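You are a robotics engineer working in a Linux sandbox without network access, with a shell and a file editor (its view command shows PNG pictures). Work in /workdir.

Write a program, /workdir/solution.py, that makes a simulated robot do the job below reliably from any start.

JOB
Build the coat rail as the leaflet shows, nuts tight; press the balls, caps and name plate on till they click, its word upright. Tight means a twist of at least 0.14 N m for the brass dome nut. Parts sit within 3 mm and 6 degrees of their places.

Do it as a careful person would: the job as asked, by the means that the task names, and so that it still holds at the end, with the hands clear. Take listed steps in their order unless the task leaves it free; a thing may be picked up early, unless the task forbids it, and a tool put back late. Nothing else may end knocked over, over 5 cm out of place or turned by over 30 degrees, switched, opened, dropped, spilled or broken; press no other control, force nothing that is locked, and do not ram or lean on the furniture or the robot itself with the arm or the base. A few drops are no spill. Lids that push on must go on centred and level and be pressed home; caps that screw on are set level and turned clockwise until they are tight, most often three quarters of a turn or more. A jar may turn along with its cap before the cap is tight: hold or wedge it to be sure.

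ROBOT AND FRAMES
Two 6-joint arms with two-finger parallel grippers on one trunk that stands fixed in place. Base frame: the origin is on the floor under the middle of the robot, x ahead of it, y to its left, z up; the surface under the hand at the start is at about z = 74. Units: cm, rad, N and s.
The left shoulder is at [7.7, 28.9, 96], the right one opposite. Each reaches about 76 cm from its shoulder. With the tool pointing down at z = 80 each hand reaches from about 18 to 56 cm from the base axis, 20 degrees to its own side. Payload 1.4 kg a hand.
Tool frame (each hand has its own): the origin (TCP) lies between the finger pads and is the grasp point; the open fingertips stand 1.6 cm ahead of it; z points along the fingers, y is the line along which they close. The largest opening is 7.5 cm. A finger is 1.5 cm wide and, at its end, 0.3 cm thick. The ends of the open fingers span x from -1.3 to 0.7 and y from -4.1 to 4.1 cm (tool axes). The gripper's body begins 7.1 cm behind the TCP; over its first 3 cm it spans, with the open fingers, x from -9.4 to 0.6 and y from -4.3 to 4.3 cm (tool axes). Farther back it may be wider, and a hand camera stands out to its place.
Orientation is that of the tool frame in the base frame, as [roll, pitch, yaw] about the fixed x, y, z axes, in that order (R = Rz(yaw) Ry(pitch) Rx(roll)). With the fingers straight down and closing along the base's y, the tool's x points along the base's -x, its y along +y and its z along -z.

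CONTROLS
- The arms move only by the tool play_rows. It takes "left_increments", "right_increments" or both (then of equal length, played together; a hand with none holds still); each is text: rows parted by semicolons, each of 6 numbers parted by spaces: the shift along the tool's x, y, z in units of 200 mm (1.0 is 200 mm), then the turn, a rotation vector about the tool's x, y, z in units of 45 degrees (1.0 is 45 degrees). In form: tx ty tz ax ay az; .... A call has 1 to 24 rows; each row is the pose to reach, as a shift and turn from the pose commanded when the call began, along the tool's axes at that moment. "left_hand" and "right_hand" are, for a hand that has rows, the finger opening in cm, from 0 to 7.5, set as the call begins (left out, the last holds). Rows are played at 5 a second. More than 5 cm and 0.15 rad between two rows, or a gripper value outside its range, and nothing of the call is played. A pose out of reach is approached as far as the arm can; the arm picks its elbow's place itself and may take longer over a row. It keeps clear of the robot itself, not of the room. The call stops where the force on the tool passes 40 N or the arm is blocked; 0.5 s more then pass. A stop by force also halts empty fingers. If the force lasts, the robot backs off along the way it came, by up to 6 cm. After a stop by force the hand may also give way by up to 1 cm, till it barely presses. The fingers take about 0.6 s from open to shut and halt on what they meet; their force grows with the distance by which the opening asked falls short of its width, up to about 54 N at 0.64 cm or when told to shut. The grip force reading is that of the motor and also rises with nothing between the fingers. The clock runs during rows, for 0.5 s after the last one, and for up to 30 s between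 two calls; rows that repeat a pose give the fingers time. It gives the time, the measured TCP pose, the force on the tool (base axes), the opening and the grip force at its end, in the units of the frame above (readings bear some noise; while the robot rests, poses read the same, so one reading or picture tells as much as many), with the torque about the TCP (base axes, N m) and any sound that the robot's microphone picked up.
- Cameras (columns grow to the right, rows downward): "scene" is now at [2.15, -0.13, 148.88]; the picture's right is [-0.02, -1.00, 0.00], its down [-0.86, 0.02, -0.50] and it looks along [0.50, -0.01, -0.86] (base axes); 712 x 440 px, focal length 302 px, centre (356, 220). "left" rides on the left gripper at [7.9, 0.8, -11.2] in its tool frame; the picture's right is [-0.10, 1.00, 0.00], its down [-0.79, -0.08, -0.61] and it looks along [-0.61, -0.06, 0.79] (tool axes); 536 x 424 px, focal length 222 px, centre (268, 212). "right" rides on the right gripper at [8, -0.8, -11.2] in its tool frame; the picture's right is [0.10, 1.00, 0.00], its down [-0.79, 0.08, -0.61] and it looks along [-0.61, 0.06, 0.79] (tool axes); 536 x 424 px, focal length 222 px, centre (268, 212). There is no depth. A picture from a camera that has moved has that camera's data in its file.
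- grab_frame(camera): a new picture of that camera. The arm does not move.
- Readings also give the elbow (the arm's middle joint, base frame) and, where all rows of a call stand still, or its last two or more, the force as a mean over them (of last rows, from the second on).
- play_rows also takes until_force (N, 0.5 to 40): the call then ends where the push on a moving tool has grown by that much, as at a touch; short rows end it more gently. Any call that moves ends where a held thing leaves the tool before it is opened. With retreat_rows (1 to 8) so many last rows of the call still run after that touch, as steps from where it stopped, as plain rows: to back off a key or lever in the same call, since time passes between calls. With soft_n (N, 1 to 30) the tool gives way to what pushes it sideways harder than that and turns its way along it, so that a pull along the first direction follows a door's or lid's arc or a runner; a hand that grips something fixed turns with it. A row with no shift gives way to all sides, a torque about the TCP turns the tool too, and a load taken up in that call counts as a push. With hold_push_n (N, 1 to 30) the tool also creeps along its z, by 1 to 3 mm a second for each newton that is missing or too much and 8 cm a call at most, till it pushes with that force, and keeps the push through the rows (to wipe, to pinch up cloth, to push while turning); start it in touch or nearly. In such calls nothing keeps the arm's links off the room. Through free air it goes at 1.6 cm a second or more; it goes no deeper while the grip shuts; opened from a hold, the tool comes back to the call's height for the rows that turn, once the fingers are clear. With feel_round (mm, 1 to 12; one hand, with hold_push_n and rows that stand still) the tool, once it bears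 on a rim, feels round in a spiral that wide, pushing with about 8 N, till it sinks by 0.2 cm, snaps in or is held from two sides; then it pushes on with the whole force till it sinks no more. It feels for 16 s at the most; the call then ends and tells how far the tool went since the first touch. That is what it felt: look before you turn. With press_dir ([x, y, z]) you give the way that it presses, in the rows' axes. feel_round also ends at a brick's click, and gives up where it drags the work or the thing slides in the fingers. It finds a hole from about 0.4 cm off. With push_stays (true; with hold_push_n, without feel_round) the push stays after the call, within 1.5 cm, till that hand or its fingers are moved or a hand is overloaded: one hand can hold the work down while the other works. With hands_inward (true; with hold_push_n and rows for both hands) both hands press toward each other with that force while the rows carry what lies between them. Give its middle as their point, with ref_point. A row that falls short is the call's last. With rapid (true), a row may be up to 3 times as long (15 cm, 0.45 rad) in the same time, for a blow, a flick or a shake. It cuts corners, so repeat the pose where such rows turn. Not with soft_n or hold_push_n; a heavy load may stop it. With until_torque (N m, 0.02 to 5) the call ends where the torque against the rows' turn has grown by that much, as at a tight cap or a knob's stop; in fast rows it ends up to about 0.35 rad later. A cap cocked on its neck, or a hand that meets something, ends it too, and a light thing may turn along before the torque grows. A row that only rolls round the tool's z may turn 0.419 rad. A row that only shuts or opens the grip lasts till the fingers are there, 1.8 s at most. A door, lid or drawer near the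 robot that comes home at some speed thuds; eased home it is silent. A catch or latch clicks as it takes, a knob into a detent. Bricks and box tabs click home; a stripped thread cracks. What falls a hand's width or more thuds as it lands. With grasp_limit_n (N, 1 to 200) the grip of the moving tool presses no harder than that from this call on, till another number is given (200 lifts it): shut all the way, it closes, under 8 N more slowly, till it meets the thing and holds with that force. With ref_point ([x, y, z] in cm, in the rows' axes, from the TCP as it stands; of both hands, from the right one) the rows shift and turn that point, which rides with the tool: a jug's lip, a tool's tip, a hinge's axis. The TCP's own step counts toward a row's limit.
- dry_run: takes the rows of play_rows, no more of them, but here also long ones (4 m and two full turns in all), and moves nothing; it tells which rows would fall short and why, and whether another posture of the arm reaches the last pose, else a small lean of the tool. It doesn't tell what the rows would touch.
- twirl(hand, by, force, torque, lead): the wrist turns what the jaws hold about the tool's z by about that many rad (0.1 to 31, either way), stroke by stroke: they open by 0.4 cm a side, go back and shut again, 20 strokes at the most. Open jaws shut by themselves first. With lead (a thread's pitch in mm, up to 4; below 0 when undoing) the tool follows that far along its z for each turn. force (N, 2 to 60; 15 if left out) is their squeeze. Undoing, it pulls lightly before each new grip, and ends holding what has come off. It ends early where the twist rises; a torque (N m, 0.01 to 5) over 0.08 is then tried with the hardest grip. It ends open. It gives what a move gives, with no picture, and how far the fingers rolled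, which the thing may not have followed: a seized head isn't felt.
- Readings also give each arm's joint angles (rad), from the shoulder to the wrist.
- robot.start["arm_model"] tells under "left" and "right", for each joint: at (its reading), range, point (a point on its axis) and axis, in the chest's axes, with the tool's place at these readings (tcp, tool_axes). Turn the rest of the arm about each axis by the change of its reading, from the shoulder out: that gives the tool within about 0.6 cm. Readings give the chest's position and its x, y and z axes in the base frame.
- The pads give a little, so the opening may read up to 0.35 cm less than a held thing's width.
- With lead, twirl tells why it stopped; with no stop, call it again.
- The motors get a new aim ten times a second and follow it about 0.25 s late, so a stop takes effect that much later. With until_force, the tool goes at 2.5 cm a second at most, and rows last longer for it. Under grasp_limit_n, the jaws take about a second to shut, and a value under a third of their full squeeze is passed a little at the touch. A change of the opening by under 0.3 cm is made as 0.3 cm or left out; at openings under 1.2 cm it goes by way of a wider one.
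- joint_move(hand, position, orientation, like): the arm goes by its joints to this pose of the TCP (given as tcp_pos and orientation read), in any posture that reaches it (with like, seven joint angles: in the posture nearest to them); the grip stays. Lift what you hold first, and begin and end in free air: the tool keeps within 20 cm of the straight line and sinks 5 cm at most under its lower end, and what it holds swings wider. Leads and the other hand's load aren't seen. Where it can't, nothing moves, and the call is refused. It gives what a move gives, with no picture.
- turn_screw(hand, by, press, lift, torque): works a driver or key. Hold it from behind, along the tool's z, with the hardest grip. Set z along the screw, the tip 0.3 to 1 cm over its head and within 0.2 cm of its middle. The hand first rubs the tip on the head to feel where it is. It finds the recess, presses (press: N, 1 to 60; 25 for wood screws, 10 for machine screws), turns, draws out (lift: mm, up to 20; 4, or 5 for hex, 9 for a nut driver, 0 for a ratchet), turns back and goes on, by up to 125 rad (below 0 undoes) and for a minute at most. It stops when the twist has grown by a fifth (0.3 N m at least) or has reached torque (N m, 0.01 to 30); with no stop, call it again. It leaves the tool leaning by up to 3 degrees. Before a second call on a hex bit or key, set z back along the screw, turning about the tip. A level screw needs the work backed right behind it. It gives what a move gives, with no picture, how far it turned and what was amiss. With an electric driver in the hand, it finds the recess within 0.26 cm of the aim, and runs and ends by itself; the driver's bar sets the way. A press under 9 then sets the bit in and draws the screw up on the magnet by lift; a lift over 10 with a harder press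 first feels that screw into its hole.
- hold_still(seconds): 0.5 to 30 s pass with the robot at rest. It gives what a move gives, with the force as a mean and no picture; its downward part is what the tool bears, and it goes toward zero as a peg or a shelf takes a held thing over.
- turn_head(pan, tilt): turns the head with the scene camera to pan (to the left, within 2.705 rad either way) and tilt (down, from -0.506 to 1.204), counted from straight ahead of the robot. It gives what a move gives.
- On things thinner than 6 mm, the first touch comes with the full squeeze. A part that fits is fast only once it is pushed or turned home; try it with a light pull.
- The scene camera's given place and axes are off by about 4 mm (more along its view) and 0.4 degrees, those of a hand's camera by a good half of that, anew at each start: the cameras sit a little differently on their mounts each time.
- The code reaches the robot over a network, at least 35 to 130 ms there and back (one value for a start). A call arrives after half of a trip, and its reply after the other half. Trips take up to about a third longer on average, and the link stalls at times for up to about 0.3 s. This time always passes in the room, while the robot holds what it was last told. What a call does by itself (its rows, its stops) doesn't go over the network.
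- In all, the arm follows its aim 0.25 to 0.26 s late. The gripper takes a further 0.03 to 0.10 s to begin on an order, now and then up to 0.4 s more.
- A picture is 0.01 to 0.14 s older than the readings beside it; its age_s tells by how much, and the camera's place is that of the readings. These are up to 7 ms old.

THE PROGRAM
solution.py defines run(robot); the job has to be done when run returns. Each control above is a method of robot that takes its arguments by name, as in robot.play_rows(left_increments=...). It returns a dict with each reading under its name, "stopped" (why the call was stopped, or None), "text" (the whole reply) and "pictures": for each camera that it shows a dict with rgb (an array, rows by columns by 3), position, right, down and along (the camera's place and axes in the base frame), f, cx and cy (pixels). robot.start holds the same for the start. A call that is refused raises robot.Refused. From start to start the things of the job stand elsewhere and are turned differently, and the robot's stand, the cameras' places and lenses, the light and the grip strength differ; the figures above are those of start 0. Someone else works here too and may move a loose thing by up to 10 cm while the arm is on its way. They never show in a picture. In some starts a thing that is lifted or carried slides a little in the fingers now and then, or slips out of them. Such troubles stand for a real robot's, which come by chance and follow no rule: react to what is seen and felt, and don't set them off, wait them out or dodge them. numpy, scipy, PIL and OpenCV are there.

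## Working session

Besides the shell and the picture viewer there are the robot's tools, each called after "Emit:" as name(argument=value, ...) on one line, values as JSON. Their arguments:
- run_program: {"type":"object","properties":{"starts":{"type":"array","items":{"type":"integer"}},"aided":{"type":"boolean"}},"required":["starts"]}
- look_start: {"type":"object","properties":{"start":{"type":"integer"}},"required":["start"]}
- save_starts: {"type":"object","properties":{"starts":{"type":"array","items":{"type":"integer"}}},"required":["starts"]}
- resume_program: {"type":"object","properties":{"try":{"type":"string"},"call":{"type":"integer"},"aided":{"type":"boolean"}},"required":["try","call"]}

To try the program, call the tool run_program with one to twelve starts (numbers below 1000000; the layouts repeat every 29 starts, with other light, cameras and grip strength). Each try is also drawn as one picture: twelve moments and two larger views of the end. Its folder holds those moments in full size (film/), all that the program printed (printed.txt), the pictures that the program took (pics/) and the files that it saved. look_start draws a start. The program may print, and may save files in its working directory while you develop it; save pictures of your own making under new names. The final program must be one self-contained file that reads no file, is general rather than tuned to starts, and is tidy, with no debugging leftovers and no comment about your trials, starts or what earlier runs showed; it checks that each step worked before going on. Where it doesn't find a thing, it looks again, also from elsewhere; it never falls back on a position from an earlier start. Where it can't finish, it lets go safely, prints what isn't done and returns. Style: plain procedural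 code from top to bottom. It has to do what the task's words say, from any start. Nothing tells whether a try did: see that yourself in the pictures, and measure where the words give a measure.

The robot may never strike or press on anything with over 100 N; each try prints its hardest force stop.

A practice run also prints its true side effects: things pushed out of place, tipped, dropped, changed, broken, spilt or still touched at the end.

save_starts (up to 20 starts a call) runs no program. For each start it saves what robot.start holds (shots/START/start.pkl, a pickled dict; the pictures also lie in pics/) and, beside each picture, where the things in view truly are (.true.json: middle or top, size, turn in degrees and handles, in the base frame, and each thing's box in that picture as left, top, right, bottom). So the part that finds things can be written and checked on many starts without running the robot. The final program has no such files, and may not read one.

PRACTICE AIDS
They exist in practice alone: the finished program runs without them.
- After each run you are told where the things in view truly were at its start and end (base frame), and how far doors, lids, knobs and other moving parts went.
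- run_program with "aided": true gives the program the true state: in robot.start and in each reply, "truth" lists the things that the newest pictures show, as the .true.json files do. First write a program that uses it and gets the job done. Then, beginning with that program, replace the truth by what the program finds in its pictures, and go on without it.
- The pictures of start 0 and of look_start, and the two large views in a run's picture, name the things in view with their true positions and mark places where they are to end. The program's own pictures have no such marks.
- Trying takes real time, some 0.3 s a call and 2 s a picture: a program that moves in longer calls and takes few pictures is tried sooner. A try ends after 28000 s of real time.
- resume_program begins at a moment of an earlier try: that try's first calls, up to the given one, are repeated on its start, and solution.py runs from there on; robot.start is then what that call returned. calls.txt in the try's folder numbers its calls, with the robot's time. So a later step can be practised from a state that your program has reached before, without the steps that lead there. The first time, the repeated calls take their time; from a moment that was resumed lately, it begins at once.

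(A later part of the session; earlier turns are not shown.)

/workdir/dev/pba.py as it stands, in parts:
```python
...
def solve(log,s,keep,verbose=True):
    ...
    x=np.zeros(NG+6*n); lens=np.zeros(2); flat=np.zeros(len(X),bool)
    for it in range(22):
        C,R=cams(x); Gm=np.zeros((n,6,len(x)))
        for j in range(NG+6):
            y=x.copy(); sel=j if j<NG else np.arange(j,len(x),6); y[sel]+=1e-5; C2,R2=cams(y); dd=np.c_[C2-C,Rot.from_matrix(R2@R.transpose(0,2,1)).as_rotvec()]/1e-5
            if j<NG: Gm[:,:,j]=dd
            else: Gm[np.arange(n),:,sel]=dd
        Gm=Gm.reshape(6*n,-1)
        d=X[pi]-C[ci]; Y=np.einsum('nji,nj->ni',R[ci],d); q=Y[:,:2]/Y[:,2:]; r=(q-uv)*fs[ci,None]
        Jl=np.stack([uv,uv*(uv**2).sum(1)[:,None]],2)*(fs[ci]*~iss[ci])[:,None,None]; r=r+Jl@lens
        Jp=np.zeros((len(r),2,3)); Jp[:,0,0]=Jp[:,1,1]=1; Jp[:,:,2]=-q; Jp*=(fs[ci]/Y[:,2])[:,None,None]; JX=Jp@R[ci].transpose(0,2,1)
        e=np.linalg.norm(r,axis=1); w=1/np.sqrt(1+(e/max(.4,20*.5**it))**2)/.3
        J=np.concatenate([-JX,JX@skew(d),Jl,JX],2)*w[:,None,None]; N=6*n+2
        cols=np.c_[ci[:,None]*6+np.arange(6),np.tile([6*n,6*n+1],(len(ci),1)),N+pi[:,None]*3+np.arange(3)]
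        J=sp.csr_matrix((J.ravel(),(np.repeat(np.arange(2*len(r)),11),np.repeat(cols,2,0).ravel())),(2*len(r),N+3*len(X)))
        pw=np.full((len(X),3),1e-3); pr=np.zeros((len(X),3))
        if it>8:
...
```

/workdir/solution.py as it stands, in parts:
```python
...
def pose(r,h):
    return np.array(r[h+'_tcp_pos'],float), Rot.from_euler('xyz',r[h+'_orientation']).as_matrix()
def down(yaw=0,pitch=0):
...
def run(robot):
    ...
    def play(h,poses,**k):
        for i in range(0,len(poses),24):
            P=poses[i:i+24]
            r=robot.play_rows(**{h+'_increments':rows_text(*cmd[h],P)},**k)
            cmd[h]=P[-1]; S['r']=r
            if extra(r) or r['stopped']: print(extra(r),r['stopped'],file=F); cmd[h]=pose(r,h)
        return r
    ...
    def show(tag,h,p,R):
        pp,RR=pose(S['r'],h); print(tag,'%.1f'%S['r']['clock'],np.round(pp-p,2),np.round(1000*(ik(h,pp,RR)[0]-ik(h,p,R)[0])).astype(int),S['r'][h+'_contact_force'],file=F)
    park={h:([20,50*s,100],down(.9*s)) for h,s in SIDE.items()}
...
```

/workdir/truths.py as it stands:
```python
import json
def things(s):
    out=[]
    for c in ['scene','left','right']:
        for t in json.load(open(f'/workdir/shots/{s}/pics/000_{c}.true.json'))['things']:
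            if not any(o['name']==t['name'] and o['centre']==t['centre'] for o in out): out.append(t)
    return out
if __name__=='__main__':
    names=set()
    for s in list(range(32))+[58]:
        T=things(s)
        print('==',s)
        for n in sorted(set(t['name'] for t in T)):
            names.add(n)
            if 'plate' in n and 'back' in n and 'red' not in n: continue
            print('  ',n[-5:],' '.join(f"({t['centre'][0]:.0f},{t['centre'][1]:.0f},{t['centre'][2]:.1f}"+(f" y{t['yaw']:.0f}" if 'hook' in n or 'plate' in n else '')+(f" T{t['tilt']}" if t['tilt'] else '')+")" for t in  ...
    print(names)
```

View /workdir/v/a.png

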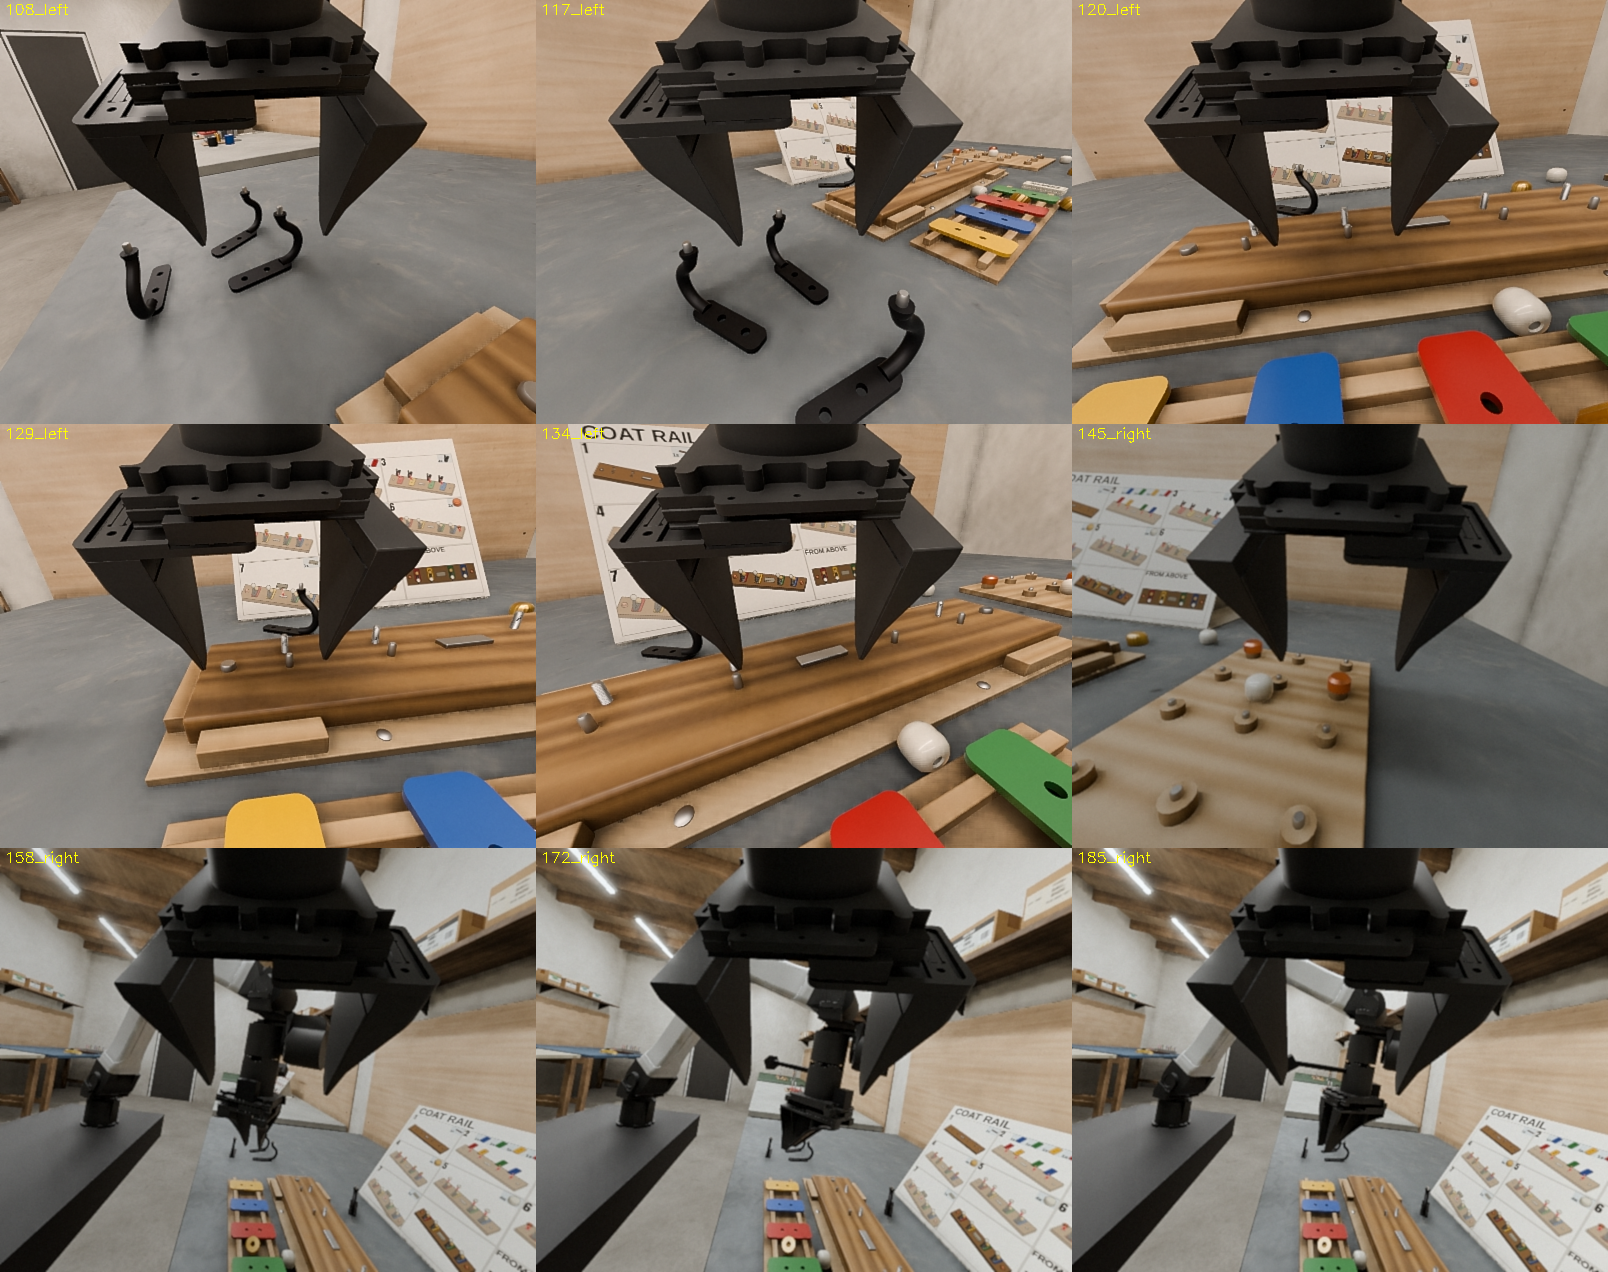

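```bash
cd /workdir
cd dev; cat > m1_base.py <<'E'
"""Builds the coat rail: back plates, hooks, nuts, balls, caps and name plate.

The arms' readings are off by millimetres and degrees, so the program first
calibrates both arms from their own cameras.  Every part is then found with
the head camera, measured with a hand camera just before it is taken, turned
upright on the table where need be, fitted by feel and checked by sight.
Lengths are in cm, angles in rad, forces in N.
"""
from types import SimpleNamespace

import cv2
import numpy as np
from scipy import sparse
from scipy.optimize import least_squares, minimize
from scipy.spatial.transform import Rotation

cv2.setNumThreads(1)

# Everything that the program knows about the robot and the table.
W = SimpleNamespace()

TABLE = 74.0
UP = np.array([0.0, 0.0, 1.0])
SIDE = {"left": 1, "right": -1}


class Trouble(Exception):
    """A step did not work."""


# ---------------------------------------------------------------- geometry

def rot(axis, angle):
    """Rotation matrices about a coordinate axis."""
    angle = np.asarray(angle, float)
    i, j = (axis + 1) % 3, (axis + 2) % 3
    m = np.zeros(angle.shape + (3, 3))
    m[..., axis, axis] = 1
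    m[..., i, i] = m[..., j, j] = np.cos(angle)
    m[..., j, i] = np.sin(angle)
    m[..., i, j] = -m[..., j, i]
    return m


def turn(vector):
    return Rotation.from_rotvec(vector).as_matrix()


def turn_of(matrix):
    return Rotation.from_matrix(matrix).as_rotvec()


def pose(position=(0, 0, 0), axes=np.eye(3)):
    """4 x 4 poses from positions and axes (either may be a stack)."""
    position, axes = np.asarray(position, float), np.asarray(axes, float)
    t = np.zeros(np.broadcast_shapes(position.shape[:-1], axes.shape[:-2]) + (4, 4))
    t[..., :3, :3], t[..., :3, 3], t[..., 3, 3] = axes, position, 1
    return t


def inverse(t):
    axes = np.swapaxes(t[..., :3, :3], -1, -2)
    return pose(-(axes @ t[..., :3, 3:])[..., 0], axes)


def apply(t, points):
    """Points of a pose's own frame, in the outer frame."""
    points = np.asarray(points, float)
    if points.ndim == 1:
        return t[..., :3, :3] @ points + t[..., :3, 3]
    return points @ np.swapaxes(t[..., :3, :3], -1, -2) + t[..., None, :3, 3]


def shifted(t, by):
    """A pose moved along the base axes."""
    return pose(t[..., :3, 3] + by, t[..., :3, :3])


def unit(v):
    return v / (np.linalg.norm(v, axis=-1, keepdims=True) + 1e-12)


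def wrap(angle):
    return (angle + np.pi) % (2 * np.pi) - np.pi


def yaw_of(t):
    return np.arctan2(t[..., 1, 0], t[..., 0, 0])


def pointing(yaw, pitch=0.0, lean=0.0):
    """Tool axes: fingers down, facing yaw, pitched that way and leant sideways."""
    return rot(2, yaw) @ rot(1, -np.asarray(pitch)) @ rot(0, lean) @ np.diag([-1.0, 1, -1])


# -------------------------------------------------------------- kinematics
# Joints: azimuth, shoulder, elbow, wrist pitch, wrist lean, wrist roll.

UPPER_ARM, FOREARM, WRIST, HAND = 26.4, np.array([-6, 0, 24.5]), 7.4, np.array([4.4, 0, 16.63])
LOWEST = np.array([-2.4, -0.7, 0.4, -1.5, -1.2, -2.0])
HIGHEST = np.array([2.4, 1.9, 2.7, 1.5, 1.2, 2.0])
# Where a hand's camera sits in the tool frame, before calibration.
MOUNT = {"left": pose([7.95, 0.78, -11.21], turn([-0.4965, -0.548, 1.6012])),
         "right": pose([7.95, -0.78, -11.21], turn([-0.533, -0.4838, 1.415]))}


def arm_base(hand):
    return np.array([6.0, 30.0 * SIDE[hand], 96.0])


def forward(hand, q):
    axes = rot(2, q[..., 0])
    p = arm_base(hand) + axes @ [2.0, 0, 0]
    for joint, link in ((1, UPPER_ARM * UP), (2, FOREARM), (3, WRIST * UP)):
        axes = axes @ rot(1, q[..., joint])
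        p = p + axes @ link
    axes = axes @ rot(0, q[..., 4]) @ rot(2, q[..., 5])
    return pose(p + axes @ HAND, axes)


def backward(hand, t):
    """Joint angles for tool poses; the elbow reads 0 where they are out of reach."""
    w = apply(t, -HAND) - arm_base(hand)
    azimuth = np.arctan2(w[..., 1], w[..., 0])
    m = rot(2, -azimuth) @ t[..., :3, :3]
    pitch = np.arctan2(m[..., 0, 2], m[..., 2, 2]) % (2 * np.pi)
    x = np.hypot(w[..., 0], w[..., 1]) - 2 - WRIST * np.sin(pitch)
    z = w[..., 2] - WRIST * np.cos(pitch)
    fore = np.linalg.norm(FOREARM)
    cosine = (x * x + z * z - UPPER_ARM ** 2 - fore ** 2) / (2 * UPPER_ARM * fore)
    bend = np.arccos(np.clip(cosine, -1, 1))
    shoulder = np.arctan2(x, z) - np.arctan2(fore * np.sin(bend), UPPER_ARM + fore * np.cos(bend))
    elbow = bend + np.arctan2(-FOREARM[0], FOREARM[2])
    return np.stack([azimuth, shoulder, np.where(cosine < 1, elbow, 0), pitch - shoulder - elbow,
                     -np.arcsin(np.clip(m[..., 1, 2], -1, 1)),
                     np.arctan2(m[..., 1, 0], m[..., 1, 1])], -1)


def sag(q):
    """How far the links hang beyond their motors under their own weight."""
    upper, fore, wrist = np.moveaxis(np.cumsum(q[..., 1:4], -1), -1, 0)
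    ahead = (rot(1, wrist) @ rot(0, q[..., 4]))[..., 2]
    load4 = 0.73 * np.sin(wrist) + 0.71 * ahead[..., 0]
    load3 = load4 + 4.57 * np.sin(fore) - 1.12 * np.cos(fore)
    load = np.stack([0 * upper, load3 + 7.75 * np.sin(upper), load3, load4,
                     -0.71 * ahead[..., 1] * np.cos(wrist), 0 * upper], -1)
    return np.radians(load * [0, 0.04, 0.06, 0.36, 0.7, 0]
                      + np.tanh(20 * load) * [0, 0.18, 0.08, 0.105, 0.055, 0])


def true_pose(hand, q, errors=None):
    """The tool's true pose at these motor angles.

    An arm's errors are 6 joint offsets, the shift of its base, and the shift
    and turn of its camera."""
    errors = W.errors[hand] if errors is None else errors
    return shifted(forward(hand, q + errors[:6] + sag(q)), errors[6:9])


def mount(hand, errors=None):
    errors = W.errors[hand] if errors is None else errors
    return shifted(MOUNT[hand] @ pose(axes=turn(errors[12:15])), errors[9:12])


def motors_for(hand, t):
    q = backward(hand, shifted(t, -W.errors[hand][6:9])) - W.errors[hand][:6]
    return q - sag(q)


def joint_room(q):
    """The least distance of the joints from their ends; below 0 is out of reach."""
    return np.minimum(q - LOWEST, HIGHEST - q).min(-1)


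def read_pose(hand):
    axes = Rotation.from_euler("xyz", W.reply[hand + "_orientation"]).as_matrix()
    return pose(W.reply[hand + "_tcp_pos"], axes)


def motors(hand):
    return backward(hand, read_pose(hand))


def tool(hand):
    return true_pose(hand, motors(hand))


def force(hand):
    return np.array(W.reply[hand + "_contact_force"], float)


def gap(hand):
    return W.reply[hand + "_finger_gap"]


# ------------------------------------------------------------------ motion

def steps_between(poses):
    """Shift and turn from each pose of a path to the next."""
    shift = np.linalg.norm(np.diff(poses[:, :3, 3], axis=0), axis=1)
    return shift, Rotation.from_matrix((inverse(poses[:-1]) @ poses[1:])[:, :3, :3]).magnitude()


def line(start, end, step=1.0, swing=0.1):
    """Poses on the straight way from one to the other, without the first."""
    shift, spin = end[:3, 3] - start[:3, 3], turn_of(end[:3, :3] @ start[:3, :3].T)
    n = int(max(np.linalg.norm(shift) / step, np.linalg.norm(spin) / swing) + 0.999) or 1
    part = np.arange(1, n + 1)[:, None] / n
    return pose(start[:3, 3] + part * shift, turn(part * spin) @ start[:3, :3])


def play(hand, path, opening=None, free=True, **options):
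    """Plays true tool poses as rows.  Returns whether all of them were played.

    W.aim holds the pose that the motors were last told.  After a move through
    free air it is drawn toward the reading, so that repeating a pose closes in
    on it."""
    rows = forward(hand, motors_for(hand, np.asarray(path)))
    shift, spin = steps_between(np.concatenate([W.aim[hand][None], rows]))
    if shift.max() > 4.8 or spin.max() > 0.145:
        ends = zip([W.aim[hand]] + list(rows), rows)
        rows = np.concatenate([line(a, b, 4.8, 0.145) for a, b in ends])
    if opening is not None:
        options[hand + "_hand"] = float(np.clip(opening, 0, 7.5))
    for first in range(0, len(rows), 24):
        batch = rows[first:first + 24]
        local = inverse(W.aim[hand]) @ batch
        numbers = np.c_[local[:, :3, 3] / 20, turn_of(local[:, :3, :3]) / (np.pi / 4)]
        options[hand + "_increments"] = ";".join(" ".join("%.5f" % x for x in row) for row in numbers)
        W.reply = W.robot.play_rows(**options)
        options.pop(hand + "_hand", None)
        if W.reply["stopped"] or "out of reach" in W.reply["text"]:
            W.aim[hand] = read_pose(hand)
            return False
        W.aim[hand] = batch[-1]
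    if free:
        reading = read_pose(hand)
        spin = turn_of(reading[:3, :3] @ W.aim[hand][:3, :3].T)
        W.aim[hand] = pose((W.aim[hand][:3, 3] + reading[:3, 3]) / 2, turn(spin / 2) @ W.aim[hand][:3, :3])
    return True


def aimed(hand):
    """The true pose that the hand was last sent to."""
    return true_pose(hand, backward(hand, W.aim[hand]))


def settle(hand, target, within=0.06, point=(0, 0, 0), tries=6):
    """Repeats a pose in free air till a point of the tool rests that near its place."""
    for _ in range(tries):
        if np.linalg.norm((apply(tool(hand), point) - apply(target, point)) * [1, 1, 0.6]) < within:
            break
        play(hand, [target])


def swing(hand, q0, q1, step=4.0):
    """True poses along a straight way in the joints, no lower than its ends."""
    fine = true_pose(hand, np.linspace(q0, q1, 40))
    shift, spin = steps_between(fine)
    n = int(39 * max(shift.max() / step, spin.max() / 0.135)) + 1
    path = true_pose(hand, np.linspace(q0, q1, n + 1))
    path[:, 2, 3] = np.maximum(path[:, 2, 3], min(path[0, 2, 3], path[-1, 2, 3]))
    return path[1:]


def parking(hand):
    yaw = 1.5 * SIDE[hand]
    return pose(arm_base(hand) + rot(2, yaw) @ [24, 0, 3], pointing(yaw, 0.15))


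def begin(robot):
    W.robot, W.reply = robot, robot.start
    W.errors = {hand: np.zeros(15) for hand in SIDE}
    W.aim = {hand: read_pose(hand) for hand in SIDE}
E
cat > m2_vision.py <<'E'


# ---------------------------------------------------------------- pictures

# Outline of the gripper's body in the left hand's pictures.
BODY_OUTLINE = np.array([[100, 424], [150, 318], [262, 312], [268, 284], [440, 276], [475, 300], [440, 424]])


def grab(camera):
    """A new picture with its camera's true pose."""
    picture = W.robot.grab_frame(camera=camera)["pictures"][camera]
    view = SimpleNamespace(camera=camera, rgb=picture["rgb"], f=picture["f"],
                           centre=np.array([picture["cx"], picture["cy"]]) - 0.5)
    if camera == "scene":
        axes = Rotation.from_matrix(np.c_[picture["right"], picture["down"], picture["along"]])
        view.given = pose(picture["position"], axes.as_matrix())
        view.pose = pose(view.given[:3, 3] + W.head_error[:3], turn(W.head_error[3:]) @ view.given[:3, :3])
    else:
        view.q, view.gap = motors(camera), gap(camera)
        view.tool = true_pose(camera, view.q)
        view.pose = view.tool @ mount(camera)
    return view


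def project(view, points):
    """Pixel places of points; those behind the camera land far outside."""
    local = (np.asarray(points, float) - view.pose[:3, 3]) @ view.pose[:3, :3]
    depth = local[..., 2:]
    return np.where(depth > 1, local[..., :2] / np.maximum(depth, 1) * view.f + view.centre, -999.0)


def rays(view, pixels):
    flat = (np.asarray(pixels, float) - view.centre) / view.f
    return unit(flat @ view.pose[:3, :2].T + view.pose[:3, 2])


def at_height(view, pixels, z):
    """Where the rays of these pixels meet a level plane."""
    ray, origin = rays(view, pixels), view.pose[:3, 3]
    return origin + ray * ((z - origin[2]) / np.minimum(ray[..., 2], -1e-3))[..., None]


def sample(image, pixels, method=cv2.INTER_LINEAR):
    """The image's values at these pixel places, 0 outside it."""
    pixels = np.asarray(pixels, np.float32)
    grid = pixels.reshape(-1, pixels.shape[-2], 2)
    values = cv2.remap(image, grid, None, method)
    return values.reshape(pixels.shape[:-1] + image.shape[2:])


def level_grid(frame, half_x, half_y, step):
    """Points of a frame's xy plane, with x along the rows and y along the columns."""
    x, y = np.meshgrid(np.arange(-half_x, half_x + step / 2, step),
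                       np.arange(-half_y, half_y + step / 2, step), indexing="ij")
    return frame[:3, 3] + x[..., None] * frame[:3, 0] + y[..., None] * frame[:3, 1]


def unhidden(view):
    """Mask of the pixels that the hand's own gripper does not cover."""
    mask = np.ones(view.rgb.shape[:2], np.uint8)
    if view.camera != "scene":
        cv2.fillPoly(mask, [np.array([[90, 424], [90, 295], [205, 175], [228, 180], [228, 424]]),
                            np.array([[308, 424], [308, 180], [335, 165], [480, 295], [450, 424]]),
                            np.array([[50, 295], [205, 165], [228, 180], [228, 424], [90, 424]]),
                            np.array([[200, 280], [340, 280], [340, 424], [200, 424]])], 0)
        mask[285:] = 0
        mask[170:, 190:345] = 0
    return mask
E
cat > m3_calib.py <<'E'


# ------------------------------------------------------------- calibration

def table_features(view, sift):
    """Features of a picture, found where it is redrawn as if seen from above."""
    origin = view.pose[:3, 3]
    if view.camera == "scene":
        grid = level_grid(pose([W.bench[0], W.bench[1] - 8, TABLE + 1]), 25, 42, 0.1)
    else:
        ahead = unit(view.pose[:3, 2] * [1, 1, 0])
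        grid = level_grid(pose(np.r_[origin[:2] + 8 * ahead[:2], TABLE + 1]), 26, 26, 0.1)
    pixels = project(view, grid)
    flat = sample(cv2.cvtColor(view.rgb, cv2.COLOR_RGB2GRAY), pixels, cv2.INTER_CUBIC)
    steep = np.linalg.norm((grid - origin)[..., :2], axis=-1) < 1.9 * (origin[2] - TABLE)
    mask = cv2.erode(sample(unhidden(view), pixels, cv2.INTER_NEAREST) * steep, np.ones((9, 9), np.uint8))
    found = {k.pt: k for k in sift.detect(flat, mask) if 2.2 < k.size < 20}
    found = sorted(found.values(), key=lambda k: -k.response)[:600]
    if len(found) < 10:
        return None
    for k in found:
        k.angle = 0
    found, marks = sift.compute(flat, found)
    places = grid[0, 0] + np.array([(k.pt[1], k.pt[0], 0) for k in found]) * 0.1
    return SimpleNamespace(places=places, flat=(project(view, places) - view.centre) / view.f,
                           marks=np.sqrt(marks / (marks.sum(1, keepdims=True) + 1)))


def feature_tracks(features):
    """Groups of (picture, feature) that show one and the same spot."""
    parent = {}

    def root(key):
        while parent.setdefault(key, key) != key:
            key = parent[key]
        return key

    for i, a in enumerate(features):
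        for j, b in enumerate(features[:i]):
            if a is None or b is None:
                continue
            likeness = a.marks @ b.marks.T
            for axis in (0, 1):
                likeness *= np.abs(a.places[:, None, axis] - b.places[:, axis]) < 5
            mine, theirs = np.arange(len(likeness)), likeness.argmax(1)
            best = likeness[mine, theirs]
            good = (likeness.argmax(0)[theirs] == mine) & (best > 0.9)
            likeness[mine, theirs] = 0
            good &= 1 - best < 0.6 * (1 - likeness.max(1))
            if good.sum() < 12:
                continue
            mine, theirs = mine[good], theirs[good]
            _, fits = cv2.findEssentialMat(a.flat[mine], b.flat[theirs], np.eye(3), cv2.USAC_FAST, 0.99, 0.004, 200)
            if fits is not None and fits.sum() >= 10:
                for m, t in zip(mine[fits[:, 0] > 0], theirs[fits[:, 0] > 0]):
                    parent[root((i, m))] = root((j, t))
    groups = {}
    for key in list(parent):
        groups.setdefault(root(key), []).append(key)
    return [g for g in groups.values() if 3 <= len(g) == len({i for i, _ in g})]


def camera_poses(views, x):
    """The cameras' poses for the unknowns x: both arms' errors, then six for each picture."""
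    own = x[30:].reshape(-1, 6)
    poses = np.zeros((len(views), 4, 4))
    for hand, errors in zip(SIDE, x[:30].reshape(2, 15)):
        mine = [i for i, v in enumerate(views) if v.camera == hand]
        q = np.array([views[i].q for i in mine]) + own[mine]
        poses[mine] = true_pose(hand, q, errors) @ mount(hand, errors)
    poses[0] = pose(views[0].given[:3, 3] + own[0, :3], turn(own[0, 3:]) @ views[0].given[:3, :3])
    return poses


def pose_slopes(views, x):
    """How every camera shifts and turns with each unknown."""
    poses, n = camera_poses(views, x), len(views)
    slopes = np.zeros((n, 6, len(x)))
    for j in range(36):
        which = np.full(n, j) if j < 30 else np.arange(j, len(x), 6)
        nudged = x.copy()
        nudged[which] += 1e-5
        moved = camera_poses(views, nudged)
        spin = turn_of(moved[:, :3, :3] @ np.swapaxes(poses[:, :3, :3], 1, 2))
        slopes[np.arange(n), :, which] = np.c_[moved[:, :3, 3] - poses[:, :3, 3], spin] / 1e-5
    return poses, slopes.reshape(6 * n, -1)


def adjust_bundle(views):
    """Finds the errors of the arms and the head from pictures of the table.

    The first picture is the head's.  Returns whether both hands' pictures agree well."""
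    sift = cv2.SIFT_create(contrastThreshold=0.008, edgeThreshold=8)
    features = [table_features(view, sift) for view in views]
    tracks = feature_tracks(features)
    if len(tracks) < 60:
        return False
    shot = np.array([i for track in tracks for i, _ in track])
    spot = np.array([k for k, track in enumerate(tracks) for _ in track])
    seen = np.array([features[i].flat[m] for track in tracks for i, m in track])
    points = np.array([np.mean([features[i].places[m] for i, m in track], 0) for track in tracks])
    bare = bare_table(views[0], points)
    focal = np.array([v.f for v in views])[shot, None]
    n = 6 * len(views)
    arm = [0.01, 0.01, 0.01, 0.06, 0.06, 0.06] + [1.2] * 3 + [0.22] * 3 + [0.003] * 3
    play_in_gears = [0.0012, 0.0006, 0.0006, 0.0009, 0.001, 0.001]
    stiffness = np.array(arm * 2 + [0.4] * 3 + [0.007] * 3 + play_in_gears * (len(views) - 1)) ** -2.0
    x = np.r_[W.errors["left"], W.errors["right"], W.head_error, np.zeros(n - 6)]
    rows = np.repeat(np.arange(2 * len(shot)), 9)
    columns = np.repeat(np.c_[shot[:, None] * 6 + np.arange(6), n + spot[:, None] * 3 + np.arange(3)], 2, 0)
    for step in range(24):
        poses, slopes = pose_slopes(views, x)
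        reach = points[spot] - poses[shot, :3, 3]
        local = np.einsum("nji,nj->ni", poses[shot, :3, :3], reach)
        flat = local[:, :2] / local[:, 2:]
        miss = (flat - seen) * focal
        size = np.linalg.norm(miss, axis=1)
        weight = (1 + (size / max(0.4, 20 * 0.6 ** step)) ** 2) ** -0.5 / 0.3
        by_point = np.concatenate([np.broadcast_to(np.eye(2), (len(shot), 2, 2)), -flat[..., None]], 2)
        by_point = (by_point * (focal / local[:, 2:])[..., None]) @ np.swapaxes(poses[shot, :3, :3], 1, 2)
        blocks = np.concatenate([-by_point, np.cross(by_point, reach[:, None]), by_point], 2)
        jacobian = sparse.csr_matrix(((blocks * weight[:, None, None]).ravel(), (rows, columns.ravel())))
        # Spots of the bare table are held to its plane, the others only loosely.
        off = points * UP - TABLE * UP
        hold = np.full(points.shape, 1e-2)
        hold[:, 2] = np.where(bare, 1 / (0.1 ** 2 + 4 * off[:, 2] ** 2), 0.05)
        normal = (jacobian.T @ jacobian + sparse.diags(np.r_[np.zeros(n), hold.ravel()])).tocsr()
        pull = jacobian.T @ (miss * weight[:, None]).ravel() + np.r_[np.zeros(n), (hold * off).ravel()]
        cross, inner = normal[:n, n:], normal[n:, n:].tobsr((3, 3))
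        inner.data = np.linalg.inv(inner.data)
        reduced = (normal[:n, :n] - cross @ inner @ cross.T).toarray()
        change = -np.linalg.solve(slopes.T @ reduced @ slopes + np.diag(stiffness),
                                  slopes.T @ (pull[:n] - cross @ (inner @ pull[n:])) + stiffness * x)
        x = x + change
        points = points - (inner @ (pull[n:] + cross.T @ (slopes @ change))).reshape(-1, 3)
    W.errors = dict(zip(SIDE, x[:30].reshape(2, 15)))
    W.head_error = x[30:36]
    for view, t in zip(views, camera_poses(views, x)):
        view.pose = t
    counts = np.bincount(shot[size < 1], minlength=len(views))
    note("bundle", len(tracks), bare.sum(), counts, np.median(size), x[:15], x[15:30], x[30:36])
    return all(sum(c >= 15 for v, c in zip(views, counts) if v.camera == hand) >= 9 for hand in SIDE)
E
cat > d_head.py <<'E'


import pickle, time, os, sys, traceback
np.set_printoptions(precision=3, suppress=True, linewidth=200)
D = SimpleNamespace(calls=0, log=None, views=[], t0=time.time())


def note(*a):
    if D.log is None:
        D.log = open("log.txt", "a") if "/runs/" in os.getcwd() else sys.stdout
    clock = W.reply["clock"] if hasattr(W, "reply") else 0
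    print("[%d %.0f]" % (D.calls, clock), *[("%.3f" % x if isinstance(x, float) else x) for x in a], file=D.log, flush=True)
E
python3 - <<'E'
import pickle, numpy as np, cv2
s=pickle.load(open('/workdir/runs/006_start0/sfm.pkl','rb'))
for h in('left','right'):
    c=max(cv2.findContours((~s['M'][h]).astype('u1'),0,1)[0],key=len); print(h,cv2.approxPolyDP(c,4,True)[:,0].tolist())
E
```

```text
left [[466, 298], [428, 249], [363, 201], [338, 174], [327, 174], [325, 201], [338, 288], [283, 291], [275, 298], [275, 320], [220, 323], [220, 198], [215, 184], [205, 184], [187, 209], [115, 278], [105, 304], [156, 356], [153, 374], [167, 386], [167, 396], [201, 423], [369, 423], [398, 388], [420, 384], [414, 363], [427, 356], [461, 315]]
right [[203, 173], [183, 197], [118, 248], [93, 285], [94, 299], [126, 347], [139, 350], [137, 365], [159, 372], [185, 414], [184, 423], [332, 423], [335, 406], [330, 400], [354, 372], [368, 373], [380, 360], [379, 329], [372, 324], [377, 322], [378, 300], [385, 292], [424, 293], [424, 282], [331, 182], [322, 182], [316, 202], [319, 307], [268, 307], [264, 281], [205, 275], [216, 177]]
```

```bash
cd /workdir/dev; python3 - <<'E'
s=open('m2_vision.py').read()
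i=s.index('def unhidden')
s=s[:i]+'''def unhidden(view):
    """Mask of the pixels that the hand's own gripper cannot cover."""
    mask = np.ones(view.rgb.shape[:2], np.uint8)
    if view.camera != "scene":
        cv2.fillPoly(mask, [GRIPPER_OUTLINE], 0)
    return mask
'''
s=s.replace("""# Outline of the gripper's body in the left hand's pictures.
BODY_OUTLINE = np.array([[100, 424], [150, 318], [262, 312], [268, 284], [440, 276], [475, 300], [440, 424]])""",
"""GRIPPER_OUTLINE = np.array([[90, 424], [78, 285], [190, 166], [350, 166], [480, 295], [460, 424]])""")
open('m2_vision.py','w').write(s)
E
cat > build.sh <<'E'
#!/bin/bash
# build.sh main.py : dev build with harness
cd /workdir/dev; cat m[0-9]*.py d_head.py $1 > /workdir/solution.py; cat m[0-9]*.py d_head.py > lib.py
E
chmod +x build.sh; ./build.sh /dev/null; cat > t1.py <<'E'
from lib import *
def sview(pic):
    v=SimpleNamespace(camera='scene',rgb=pic['rgb'],f=pic['f'],centre=np.array([pic['cx'],pic['cy']])-.5)
    v.given=v.pose=pose(pic['position'],Rotation.from_matrix(np.c_[pic['right'],pic['down'],pic['along']]).as_matrix()); return v
from importlib.machinery import SourceFileLoader
things=SourceFileLoader('t','/workdir/truths.py').load_module().things
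if __name__=='__main__':
  for s in range(0,32,2):
    v=sview(pickle.load(open(f'/workdir/shots/{s}/start.pkl','rb'))['pictures']['scene'])
    g=level_grid(pose([48,10,74]),18,45,.5); im=sample(v.rgb,project(v,g)).reshape(-1,3).astype(float)
    m=(im.max(1)-im.min(1)<.22*im.max(1))&(im.max(1)>70)&(im.max(1)<175); w=np.median(im[m],0)
    out=[]
    for n in('red','yellow','green','blue'):
        t=[t for t in things(s) if t['name'].startswith(n)]
        if t: out.append((sample(v.rgb,project(v,[np.add(t[0]['centre'],[2.6,0,.2])]))[0]/w).round(2))
    print(s,w,*out, round(v.f))
E
python3 t1.py
```

```text
0 [123. 127. 127.] [1.41 0.45 0.31] [1.8  1.45 0.81] [0.55 0.94 0.48] [0.56 0.54 0.54] 302
2 [89. 85. 84.] [1.85 0.49 0.37] [2.25 1.75 0.8 ] [0.61 1.28 0.64] [0.54 1.01 1.68] 297
4 [113. 112. 111.] [1.71 0.6  0.48] [2.   1.61 0.89] [0.64 1.19 0.61] [0.67 1.05 1.59] 268
6 [89. 95. 95.] [1.83 0.62 0.52] [2.18 1.73 0.93] [0.7  1.28 0.73] [0.67 1.04 1.63] 309
8 [92. 93. 90.] [1.82 0.56 0.44] [2.25 1.81 0.99] [0.64 1.19 0.61] [0.6  1.02 1.67] 349
10 [115. 124. 127.] [1.52 0.6  0.52] [1.83 1.49 0.92] [1.63 1.6  1.49] [0.63 0.94 1.41] 277
12 [122. 130. 132.] [1.64 0.6  0.48] [1.84 1.48 0.89] [0.74 1.22 0.72] [0.63 0.96 1.47] 350
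14 [ 99. 103. 105.] [1.47 0.45 0.34] [1.86 1.58 1.04] [0.48 0.99 0.5 ] [0.53 0.87 1.38] 327
16 [101.  99.  95.] [1.6  0.45 0.31] [1.87 1.45 0.53] [0.77 0.91 0.43] [0.51 0.91 1.51] 272
18 [ 98. 105. 109.] [1.74 0.53 0.43] [2.05 1.59 0.8 ] [0.6  1.18 0.61] [0.56 0.97 1.53] 289
20 [115. 119. 119.] [1.76 0.53 0.38] [1.99 1.58 0.82] [0.64 1.23 0.63] [0.62 1.   1.57] 284
22 [124. 129. 124.] [1.52 0.57 0.46] [1.68 1.4  0.97] [0.41 0.74 0.39] [0.63 0.95 1.44] 292
24 [115. 115. 112.] [1.68 0.51 0.39] [1.99 1.6  0.86] [0.65 1.26 0.66] [0.57 0.99 1.61] 333
26 [117. 122. 124.] [1.5  0.46 0.35] [1.8  1.43 0.73] [0.55 0.9  0.52] [0.54 0.89 1.4 ] 300
28 [ 98. 105. 107.] [1.47 0.33 0.21] [1.83 1.39 0.5 ] [0.51 1.06 0.54] [0.35 0.77 1.36] 282
30 [122. 118. 114.] [1.67 0.54 0.4 ] [1.92 1.55 0.85] [0.67 1.19 0.65] [0.6  0.96 1.52] 302
```

```bash
df -h /workdir | tail -1; cd /workdir/dev; cat >> d_head.py <<'E'


class _Proxy:
    def __init__(self, robot):
        self._r, self.start, self.Refused = robot, robot.start, robot.Refused

    def __getattr__(self, name):
        f = getattr(self._r, name)

        def call(**k):
            r = f(**k)
            D.calls += 1
            ex = [l for l in r["text"].split("\n") if not l.startswith(("clock", "left_", "right_", "chest", "head pan", "left joints allow", "right joints allow", "taken"))]
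            if ex and name != "grab_frame":
                note("   >>", name, {a: b for a, b in k.items() if "increments" not in a}, ex)
            if r.get("truth"):
                D.truth = r["truth"]
            return r
        return call


_grab = grab


def grab(camera):
    v = _grab(camera)
    v.n = len(D.views)
    v.tag = getattr(D, "tag", "")
    v.truth = getattr(D, "truth", None)
    D.views.append({k: x for k, x in vars(v).items() if k != "rgb"})
    return v


def checkpoint(name):
    os.makedirs("ck", exist_ok=True)
    state = {k: x for k, x in vars(W).items() if k not in ("robot", "reply")}
    state["reply"] = {k: x for k, x in W.reply.items() if k != "pictures"}
    pickle.dump(state, open("ck/%d.pkl" % D.calls, "wb"))
    note("CHECKPOINT", name, "call", D.calls, "cpu %.0f real %.0f" % (time.process_time(), time.time() - D.t0))


def restore(robot, run, call):
    vars(W).update(pickle.load(open("/workdir/runs/%s/ck/%d.pkl" % (run, call), "rb")))
    W.robot = robot
    D.calls = call


def harness(robot, main):
    try:
        main(_Proxy(robot))
    except Exception:
        note(traceback.format_exc())
        print("CRASH", traceback.format_exc()[-300:])
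    finally:
        pickle.dump(D.views, open("views.pkl", "wb"))
        note("END cpu %.0f real %.0f" % (time.process_time(), time.time() - D.t0))


def load_views(run, which=None):
    import glob
    meta = pickle.load(open("/workdir/runs/%s/views.pkl" % run, "rb"))
    files = [f for f in sorted(glob.glob("/workdir/runs/%s/pics/*.png" % run), key=lambda f: int(os.path.basename(f).split("_")[0])) if not os.path.basename(f).startswith("000")]
    files = files[len(files) - len(meta):]
    out = []
    for i, (m, f) in enumerate(zip(meta, files)):
        if which is None or i in which:
            v = SimpleNamespace(**m)
            v.rgb, v.file = cv2.imread(f)[:, :, ::-1].copy(), f
            out.append(v)
    return out


def load_state(run, call=None):
    calls = sorted(int(f[:-4]) for f in os.listdir("/workdir/runs/%s/ck" % run))
    vars(W).update(pickle.load(open("/workdir/runs/%s/ck/%d.pkl" % (run, calls[0] if call is None else calls[call] if call < 0 else call), "rb")))
E
cat > m4_scene.py <<'E'


# ------------------------------------------------- the table from the head

def table_colour(view):
    """The picture's colour of the grey table top."""
    ground = TABLE * UP + np.r_[at_height(view, view.centre * [1, 0.5], TABLE)[:2], 0]
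    centre = [48, 10, TABLE] if view.camera == "scene" else ground
    pixels = project(view, level_grid(pose(centre), 20, 45, 0.7))
    seen = sample(unhidden(view), pixels, cv2.INTER_NEAREST) > 0
    rgb = sample(view.rgb, pixels)[seen].astype(float)
    top = rgb.max(1)
    return np.median(rgb[(top - rgb.min(1) < 0.22 * top) & (top > 65) & (top < 175)], 0)


def balanced(view):
    """The picture with the table's grey as 1."""
    return (view.rgb / table_colour(view)).astype(np.float32)


def bare_table(view, points):
    """Whether the head's picture shows nothing but table about these points."""
    rgb = balanced(view)
    bare = (np.ptp(rgb, axis=2) < 0.14) & (np.abs(rgb.mean(2) - 1) < 0.3)
    bare = cv2.erode(bare.astype(np.uint8), np.ones((13, 13), np.uint8))
    return sample(bare, project(view, points), cv2.INTER_NEAREST) > 0
E
cat > e3.py <<'E'


def calibration_tour(hand, rng):
    looks = []
    spots = [(-12, 8), (-12, -6), (-3, 12), (-3, 0), (-4, -12)] if hand == "left" else [(-12, -8), (-4, -14), (-8, -22), (-3, -34), (-10, -12)]
    for k, roll in enumerate(np.linspace(-1.7, 1.7, 14)):
        spot = np.r_[W.bench[:2] + spots[k % 5], TABLE + 1]
        n = 400
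        facing = np.arctan2(*(spot - arm_base(hand))[1::-1])
        axes = pointing(facing, rng.uniform(-0.3, 0.7, n), rng.uniform(-0.35, 0.35, n)) @ rot(2, roll)
        camera = pose(axes=axes) @ MOUNT[hand]
        ray = unit(camera[:, :3, 2] - 0.5 * camera[:, :3, 1])
        t = pose(spot + rng.normal(size=(n, 3)) * [3, 3, 0] - ray * rng.uniform(21, 30, (n, 1)) - camera[:, :3, 3], axes)
        q = motors_for(hand, t)
        ok = (joint_room(q) > 0.08) & (t[:, 2, 3] > 85) & (t[:, 0, 3] < W.bench[0] + 1) & (ray[:, 2] < -0.8)
        if ok.any():
            looks.append(q[ok.argmax()])
    return looks


def main(robot):
    begin(robot)
    W.head_error = np.zeros(6)
    for hand in SIDE:
        play(hand, swing(hand, motors(hand), motors_for(hand, parking(hand))))
    W.reply = robot.turn_head(pan=0.25, tilt=1.0)
    robot.hold_still(seconds=0.5)
    views = [grab("scene")]
    g = level_grid(pose([38, 15, 75.9]), 20, 30, 0.25)
    im = sample(balanced(views[0]), project(views[0], g))
    red = (im[..., 0] > 2.3 * im[..., 1]) & (im[..., 0] > 1)
    n, lab, st, ce = cv2.connectedComponentsWithStats(red.astype("u1"))
    W.bench = g[lab == 1 + st[1:, 4].argmax()].mean(0) + [13, -3, 0]
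    note("bench", W.bench)
    rng = np.random.default_rng(0)
    for hand in SIDE:
        for q in calibration_tour(hand, rng):
            path = swing(hand, motors(hand), q)
            play(hand, np.r_[path, path[-1:]])
            views.append(grab(hand))
        play(hand, swing(hand, motors(hand), motors_for(hand, parking(hand))))
    note(adjust_bundle(views))
    for v in views:
        D.views[v.n]["pose"] = v.pose
    checkpoint("calibrated")


def run(robot):
    harness(robot, main)
E
./build.sh e3.py
```

```text
/dev/vda        252G  2.0G   80G   3% /
```

Emit:
run_program(starts=[0,2,9,10])

```text
start 0: the program ran to its end; ended at 81 s after 65 calls; force stops 0; side effects: none; picture: runs/008_start0/film.png
truly, at the start (base frame, cm): red back plate middle [40.7, 13.0, 75.7], turned -90.0 degrees; swan neck hook middle [48.6, 45.2, 77.3], turned 95.0 degrees; yellow back plate middle [40.7, 26.9, 75.7], turned -90.0 degrees; swan neck hook middle [66.1, 22.2, 77.3], turned -37.0 degrees; green back plate middle [40.7, 5.9, 75.7], turned -90.0 degrees; swan neck hook middle [47.9, 52.4, 77.3], turned 115.0 degrees; blue back plate middle [40.7, 19.9, 75.7], turned -90.0 degrees; swan neck hook middle [38.1, 47.3, 77.3], turned -8.0 degrees; brass dome nut middle [35.5, 3.9, 75.1], turned 83.0 degrees; white ball middle [55.3, -29.9, 75.9], turned 141.0 degrees; brass dome nut middle [38.0, -23.7, 74.9], turned -32.0 degrees; white ball middle [41.4, -37.6, 75.0], turned -2.0 degrees; brass dome nut middle [64.5, -8.5, 74.9], turned -35.0 degrees; white ball middle [45.9, 8.2, 75.1], turned -93.0 degrees; brass dome nut middle [40.3, 9.9, 75.6], turned 142.0 degrees; white ball middle [67.4, -16.5, 75.0], turned -115.0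 degrees
truly, at the end (base frame, cm): red back plate middle [40.7, 13.0, 75.7], turned -90.0 degrees; swan neck hook middle [48.6, 45.2, 77.3], turned 95.0 degrees; yellow back plate middle [40.7, 26.9, 75.7], turned -90.0 degrees; swan neck hook middle [66.1, 22.2, 77.3], turned -37.0 degrees; green back plate middle [40.7, 5.9, 75.7], turned -90.0 degrees; swan neck hook middle [47.9, 52.4, 77.3], turned 115.0 degrees; blue back plate middle [40.7, 19.9, 75.7], turned -90.0 degrees; swan neck hook middle [38.1, 47.3, 77.3], turned -8.0 degrees; brass dome nut middle [35.5, 3.9, 75.1], turned 83.0 degrees; white ball middle [55.3, -29.9, 75.9], turned 141.0 degrees; brass dome nut middle [38.0, -23.7, 74.9], turned -32.0 degrees; white ball middle [41.4, -37.6, 75.0], turned -2.0 degrees; brass dome nut middle [64.5, -8.5, 74.9], turned -35.0 degrees; white ball middle [45.9, 8.2, 75.1], turned -93.0 degrees; brass dome nut middle [40.3, 9.9, 75.6], turned 142.0 degrees; white ball middle [67.4, -16.5, 75.0], turned -115.0 degrees

start 2: the program ran to its end; ended at 80 s after 65 calls; force stops 0; side effects: none; picture: runs/008_start2/film.png
truly, at the start (base frame, cm): red back plate middle [27.7, 26.7, 75.7], turned -91.0 degrees; swan neck hook middle [64.2, 68.9, 77.3], turned -170.0 degrees; yellow back plate middle [27.9, 40.7, 75.7], turned -91.0 degrees; swan neck hook middle [44.0, 61.0, 77.3], turned -21.0 degrees; green back plate middle [27.6, 19.7, 75.7], turned -91.0 degrees; swan neck hook middle [29.0, 49.3, 77.3], turned -85.0 degrees; blue back plate middle [27.8, 33.7, 75.7], turned -91.0 degrees; swan neck hook middle [55.1, 66.6, 77.3], turned -78.0 degrees; brass dome nut middle [34.4, -11.3, 74.9], turned -39.0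 degrees; white ball middle [27.2, -4.1, 75.0], turned 124.0 degrees; white ball middle [31.1, 5.0, 75.1], turned 64.0 degrees; brass dome nut middle [25.5, 0.9, 74.9], turned -132.0 degrees; white ball middle [44.8, -7.3, 76.0], turned 173.0 degrees; brass dome nut middle [52.9, -5.5, 75.7], turned 98.0 degrees; white ball middle [21.0, -3.1, 75.0], turned 64.0 degrees; copper cover cap middle [49.6, -13.3, 76.3], turned -110.0 degrees
truly, at the end (base frame, cm): red back plate middle [27.7, 26.7, 75.7], turned -91.0 degrees; swan neck hook middle [64.2, 68.9, 77.3], turned -170.0 degrees; yellow back plate middle [27.9, 40.7, 75.7], turned -91.0 degrees; swan neck hook middle [44.0, 61.0, 77.3], turned -21.0 degrees; green back plate middle [27.6, 19.7, 75.7], turned -91.0 degrees; swan neck hook middle [29.0, 49.3, 77.3], turned -85.0 degrees; blue back plate middle [27.8, 33.7, 75.7], turned -91.0 degrees; swan neck hook middle [55.1, 66.6, 77.3], turned -78.0 degrees; brass dome nut middle [34.4, -11.3, 74.9], turned -39.0 degrees; white ball middle [27.2, -4.1, 75.0], turned 124.0 degrees; brass dome nut middle [19.1, 21.9, 74.9], turned -130.0 degrees; white ball middle [31.1, 5.0, 75.1], turned 64.0 degrees; brass dome nut middle [25.5, 0.9, 74.9], turned -132.0 degrees; white ball middle [44.8, -7.3, 76.0], turned 173.0 degrees; brass dome nut middle [52.9, -5.5, 75.7], turned 98.0 degrees; white ball middle [21.0, -3.1, 75.0], turned 64.0 degrees

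start 9: the program ran to its end; ended at 83 s after 65 calls; force stops 0; side effects: none; picture: runs/008_start9/film.png
truly, at the start (base frame, cm): red back plate middle [48.0, 10.5, 75.7], turned -90.0 degrees; swan neck hook middle [57.6, 38.1, 77.3], turned -90.0 degrees; yellow back plate middle [48.0, 24.5, 75.7], turned -90.0 degrees; swan neck hook middle [79.7, 41.4, 77.3], turned 12.0 degrees; green back plate middle [48.0, 3.5, 75.7], turned -90.0 degrees; swan neck hook middle [73.5, 42.2, 77.3], turned 16.0 degrees; blue back plate middle [48.0, 17.5, 75.7], turned -90.0 degrees; swan neck hook middle [62.2, 49.4, 77.3], turned 71.0 degrees; brass dome nut middle [41.8, -15.6, 74.9], turned -138.0 degrees; white ball middle [43.5, -6.9, 75.0], turned -169.0 degrees; brass dome nut middle [66.2, -28.8, 75.7], turned -125.0 degrees; white ball middle [47.3, -3.8, 75.0], turned 89.0 degrees; brass dome nut middle [75.1, -31.7, 74.9], turned 73.0 degrees; white ball middle [52.8, -10.3, 75.0], turned -160.0 degrees; brass dome nut middle [40.7, 0.5, 74.9], turned -44.0 degrees; white ball middle [51.0, -26.1, 75.9], turned -138.0 degrees
truly, at the end (base frame, cm): red back plate middle [48.0, 10.5, 75.7], turned -90.0 degrees; swan neck hook middle [57.6, 38.1, 77.3], turned -90.0 degrees; yellow back plate middle [48.0, 24.5, 75.7], turned -90.0 degrees; swan neck hook middle [79.7, 41.4, 77.3], turned 12.0 degrees; green back plate middle [48.0, 3.5, 75.7], turned -90.0 degrees; swan neck hook middle [73.5, 42.2, 77.3], turned 16.0 degrees; blue back plate middle [48.0, 17.5, 75.7], turned -90.0 degrees; swan neck hook middle [62.2, 49.4, 77.3], turned 71.0 degrees; brass dome nut middle [41.8, -15.6, 74.9], turned -138.0 degrees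; white ball middle [43.5, -6.9, 75.0], turned -169.0 degrees; brass dome nut middle [66.2, -28.8, 75.7], turned -125.0 degrees; white ball middle [47.3, -3.8, 75.0], turned 89.0 degrees; brass dome nut middle [75.1, -31.7, 74.9], turned 73.0 degrees; white ball middle [52.8, -10.3, 75.0], turned -160.0 degrees; brass dome nut middle [40.7, 0.5, 74.9], turned -44.0 degrees; white ball middle [51.0, -26.1, 75.9], turned -138.0 degrees

start 10: the program ran to its end; ended at 84 s after 65 calls; force stops 0; side effects: none; picture: runs/008_start10/film.png
truly, at the start (base frame, cm): red back plate middle [42.7, 15.9, 75.7], turned -91.0 degrees; swan neck hook middle [80.1, 47.1, 77.3], turned -48.0 degrees; yellow back plate middle [42.9, 29.9, 75.7], turned -91.0 degrees; swan neck hook middle [38.8, 45.2, 77.3], turned 123.0 degrees; green back plate middle [42.6, 8.9, 75.7], turned -91.0 degrees; swan neck hook middle [55.1, 56.6, 77.3], turned 38.0 degrees; blue back plate middle [42.8, 22.9, 75.7], turned -91.0 degrees; swan neck hook middle [42.1, 53.9, 77.3], turned 105.0 degrees; brass dome nut middle [53.6, -21.9, 75.7], turned -54.0 degrees; white ball middle [40.2, 2.6, 75.1], turned 165.0 degrees; brass dome nut middle [70.2, -22.1, 74.9], turned -1.0 degrees; white ball middle [61.2, -30.0, 75.9], turned 12.0 degrees; brass dome nut middle [45.1, -10.3, 74.9], turned -163.0 degrees; white ball middle [47.7, 4.9, 75.2], turned -146.0 degrees; brass dome nut middle [42.4, -33.2, 74.9], turned 87.0 degrees; white ball middle [44.9, 8.8, 76.9], turned -45.0 degrees
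truly, at the end (base frame, cm): red back plate middle [42.7, 15.9, 75.7], turned -91.0 degrees; swan neck hook middle [80.1, 47.1, 77.3], turned -48.0 degrees; yellow back plate middle [42.9, 29.9, 75.7], turned -91.0 degrees; swan neck hook middle [38.8, 45.2, 77.3], turned 123.0 degrees; green back plate middle [42.6, 8.9, 75.7], turned -91.0 degrees; swan neck hook middle [55.1, 56.6, 77.3], turned 38.0 degrees; blue back plate middle [42.8, 22.9, 75.7], turned -91.0 degrees; swan neck hook middle [42.1, 53.9, 77.3], turned 105.0 degrees; brass dome nut middle [53.6, -21.9, 75.7], turned -54.0 degrees; white ball middle [40.2, 2.6, 75.1], turned 165.0 degrees; brass dome nut middle [70.2, -22.1, 74.9], turned -1.0 degrees; white ball middle [61.2, -30.0, 75.9], turned 12.0 degrees; brass dome nut middle [45.1, -10.3, 74.9], turned -163.0 degrees; white ball middle [47.7, 4.9, 75.2], turned -146.0 degrees; brass dome nut middle [42.4, -33.2, 74.9], turned 87.0 degrees; white ball middle [44.9, 8.8, 76.9], turned -45.0 degrees
```

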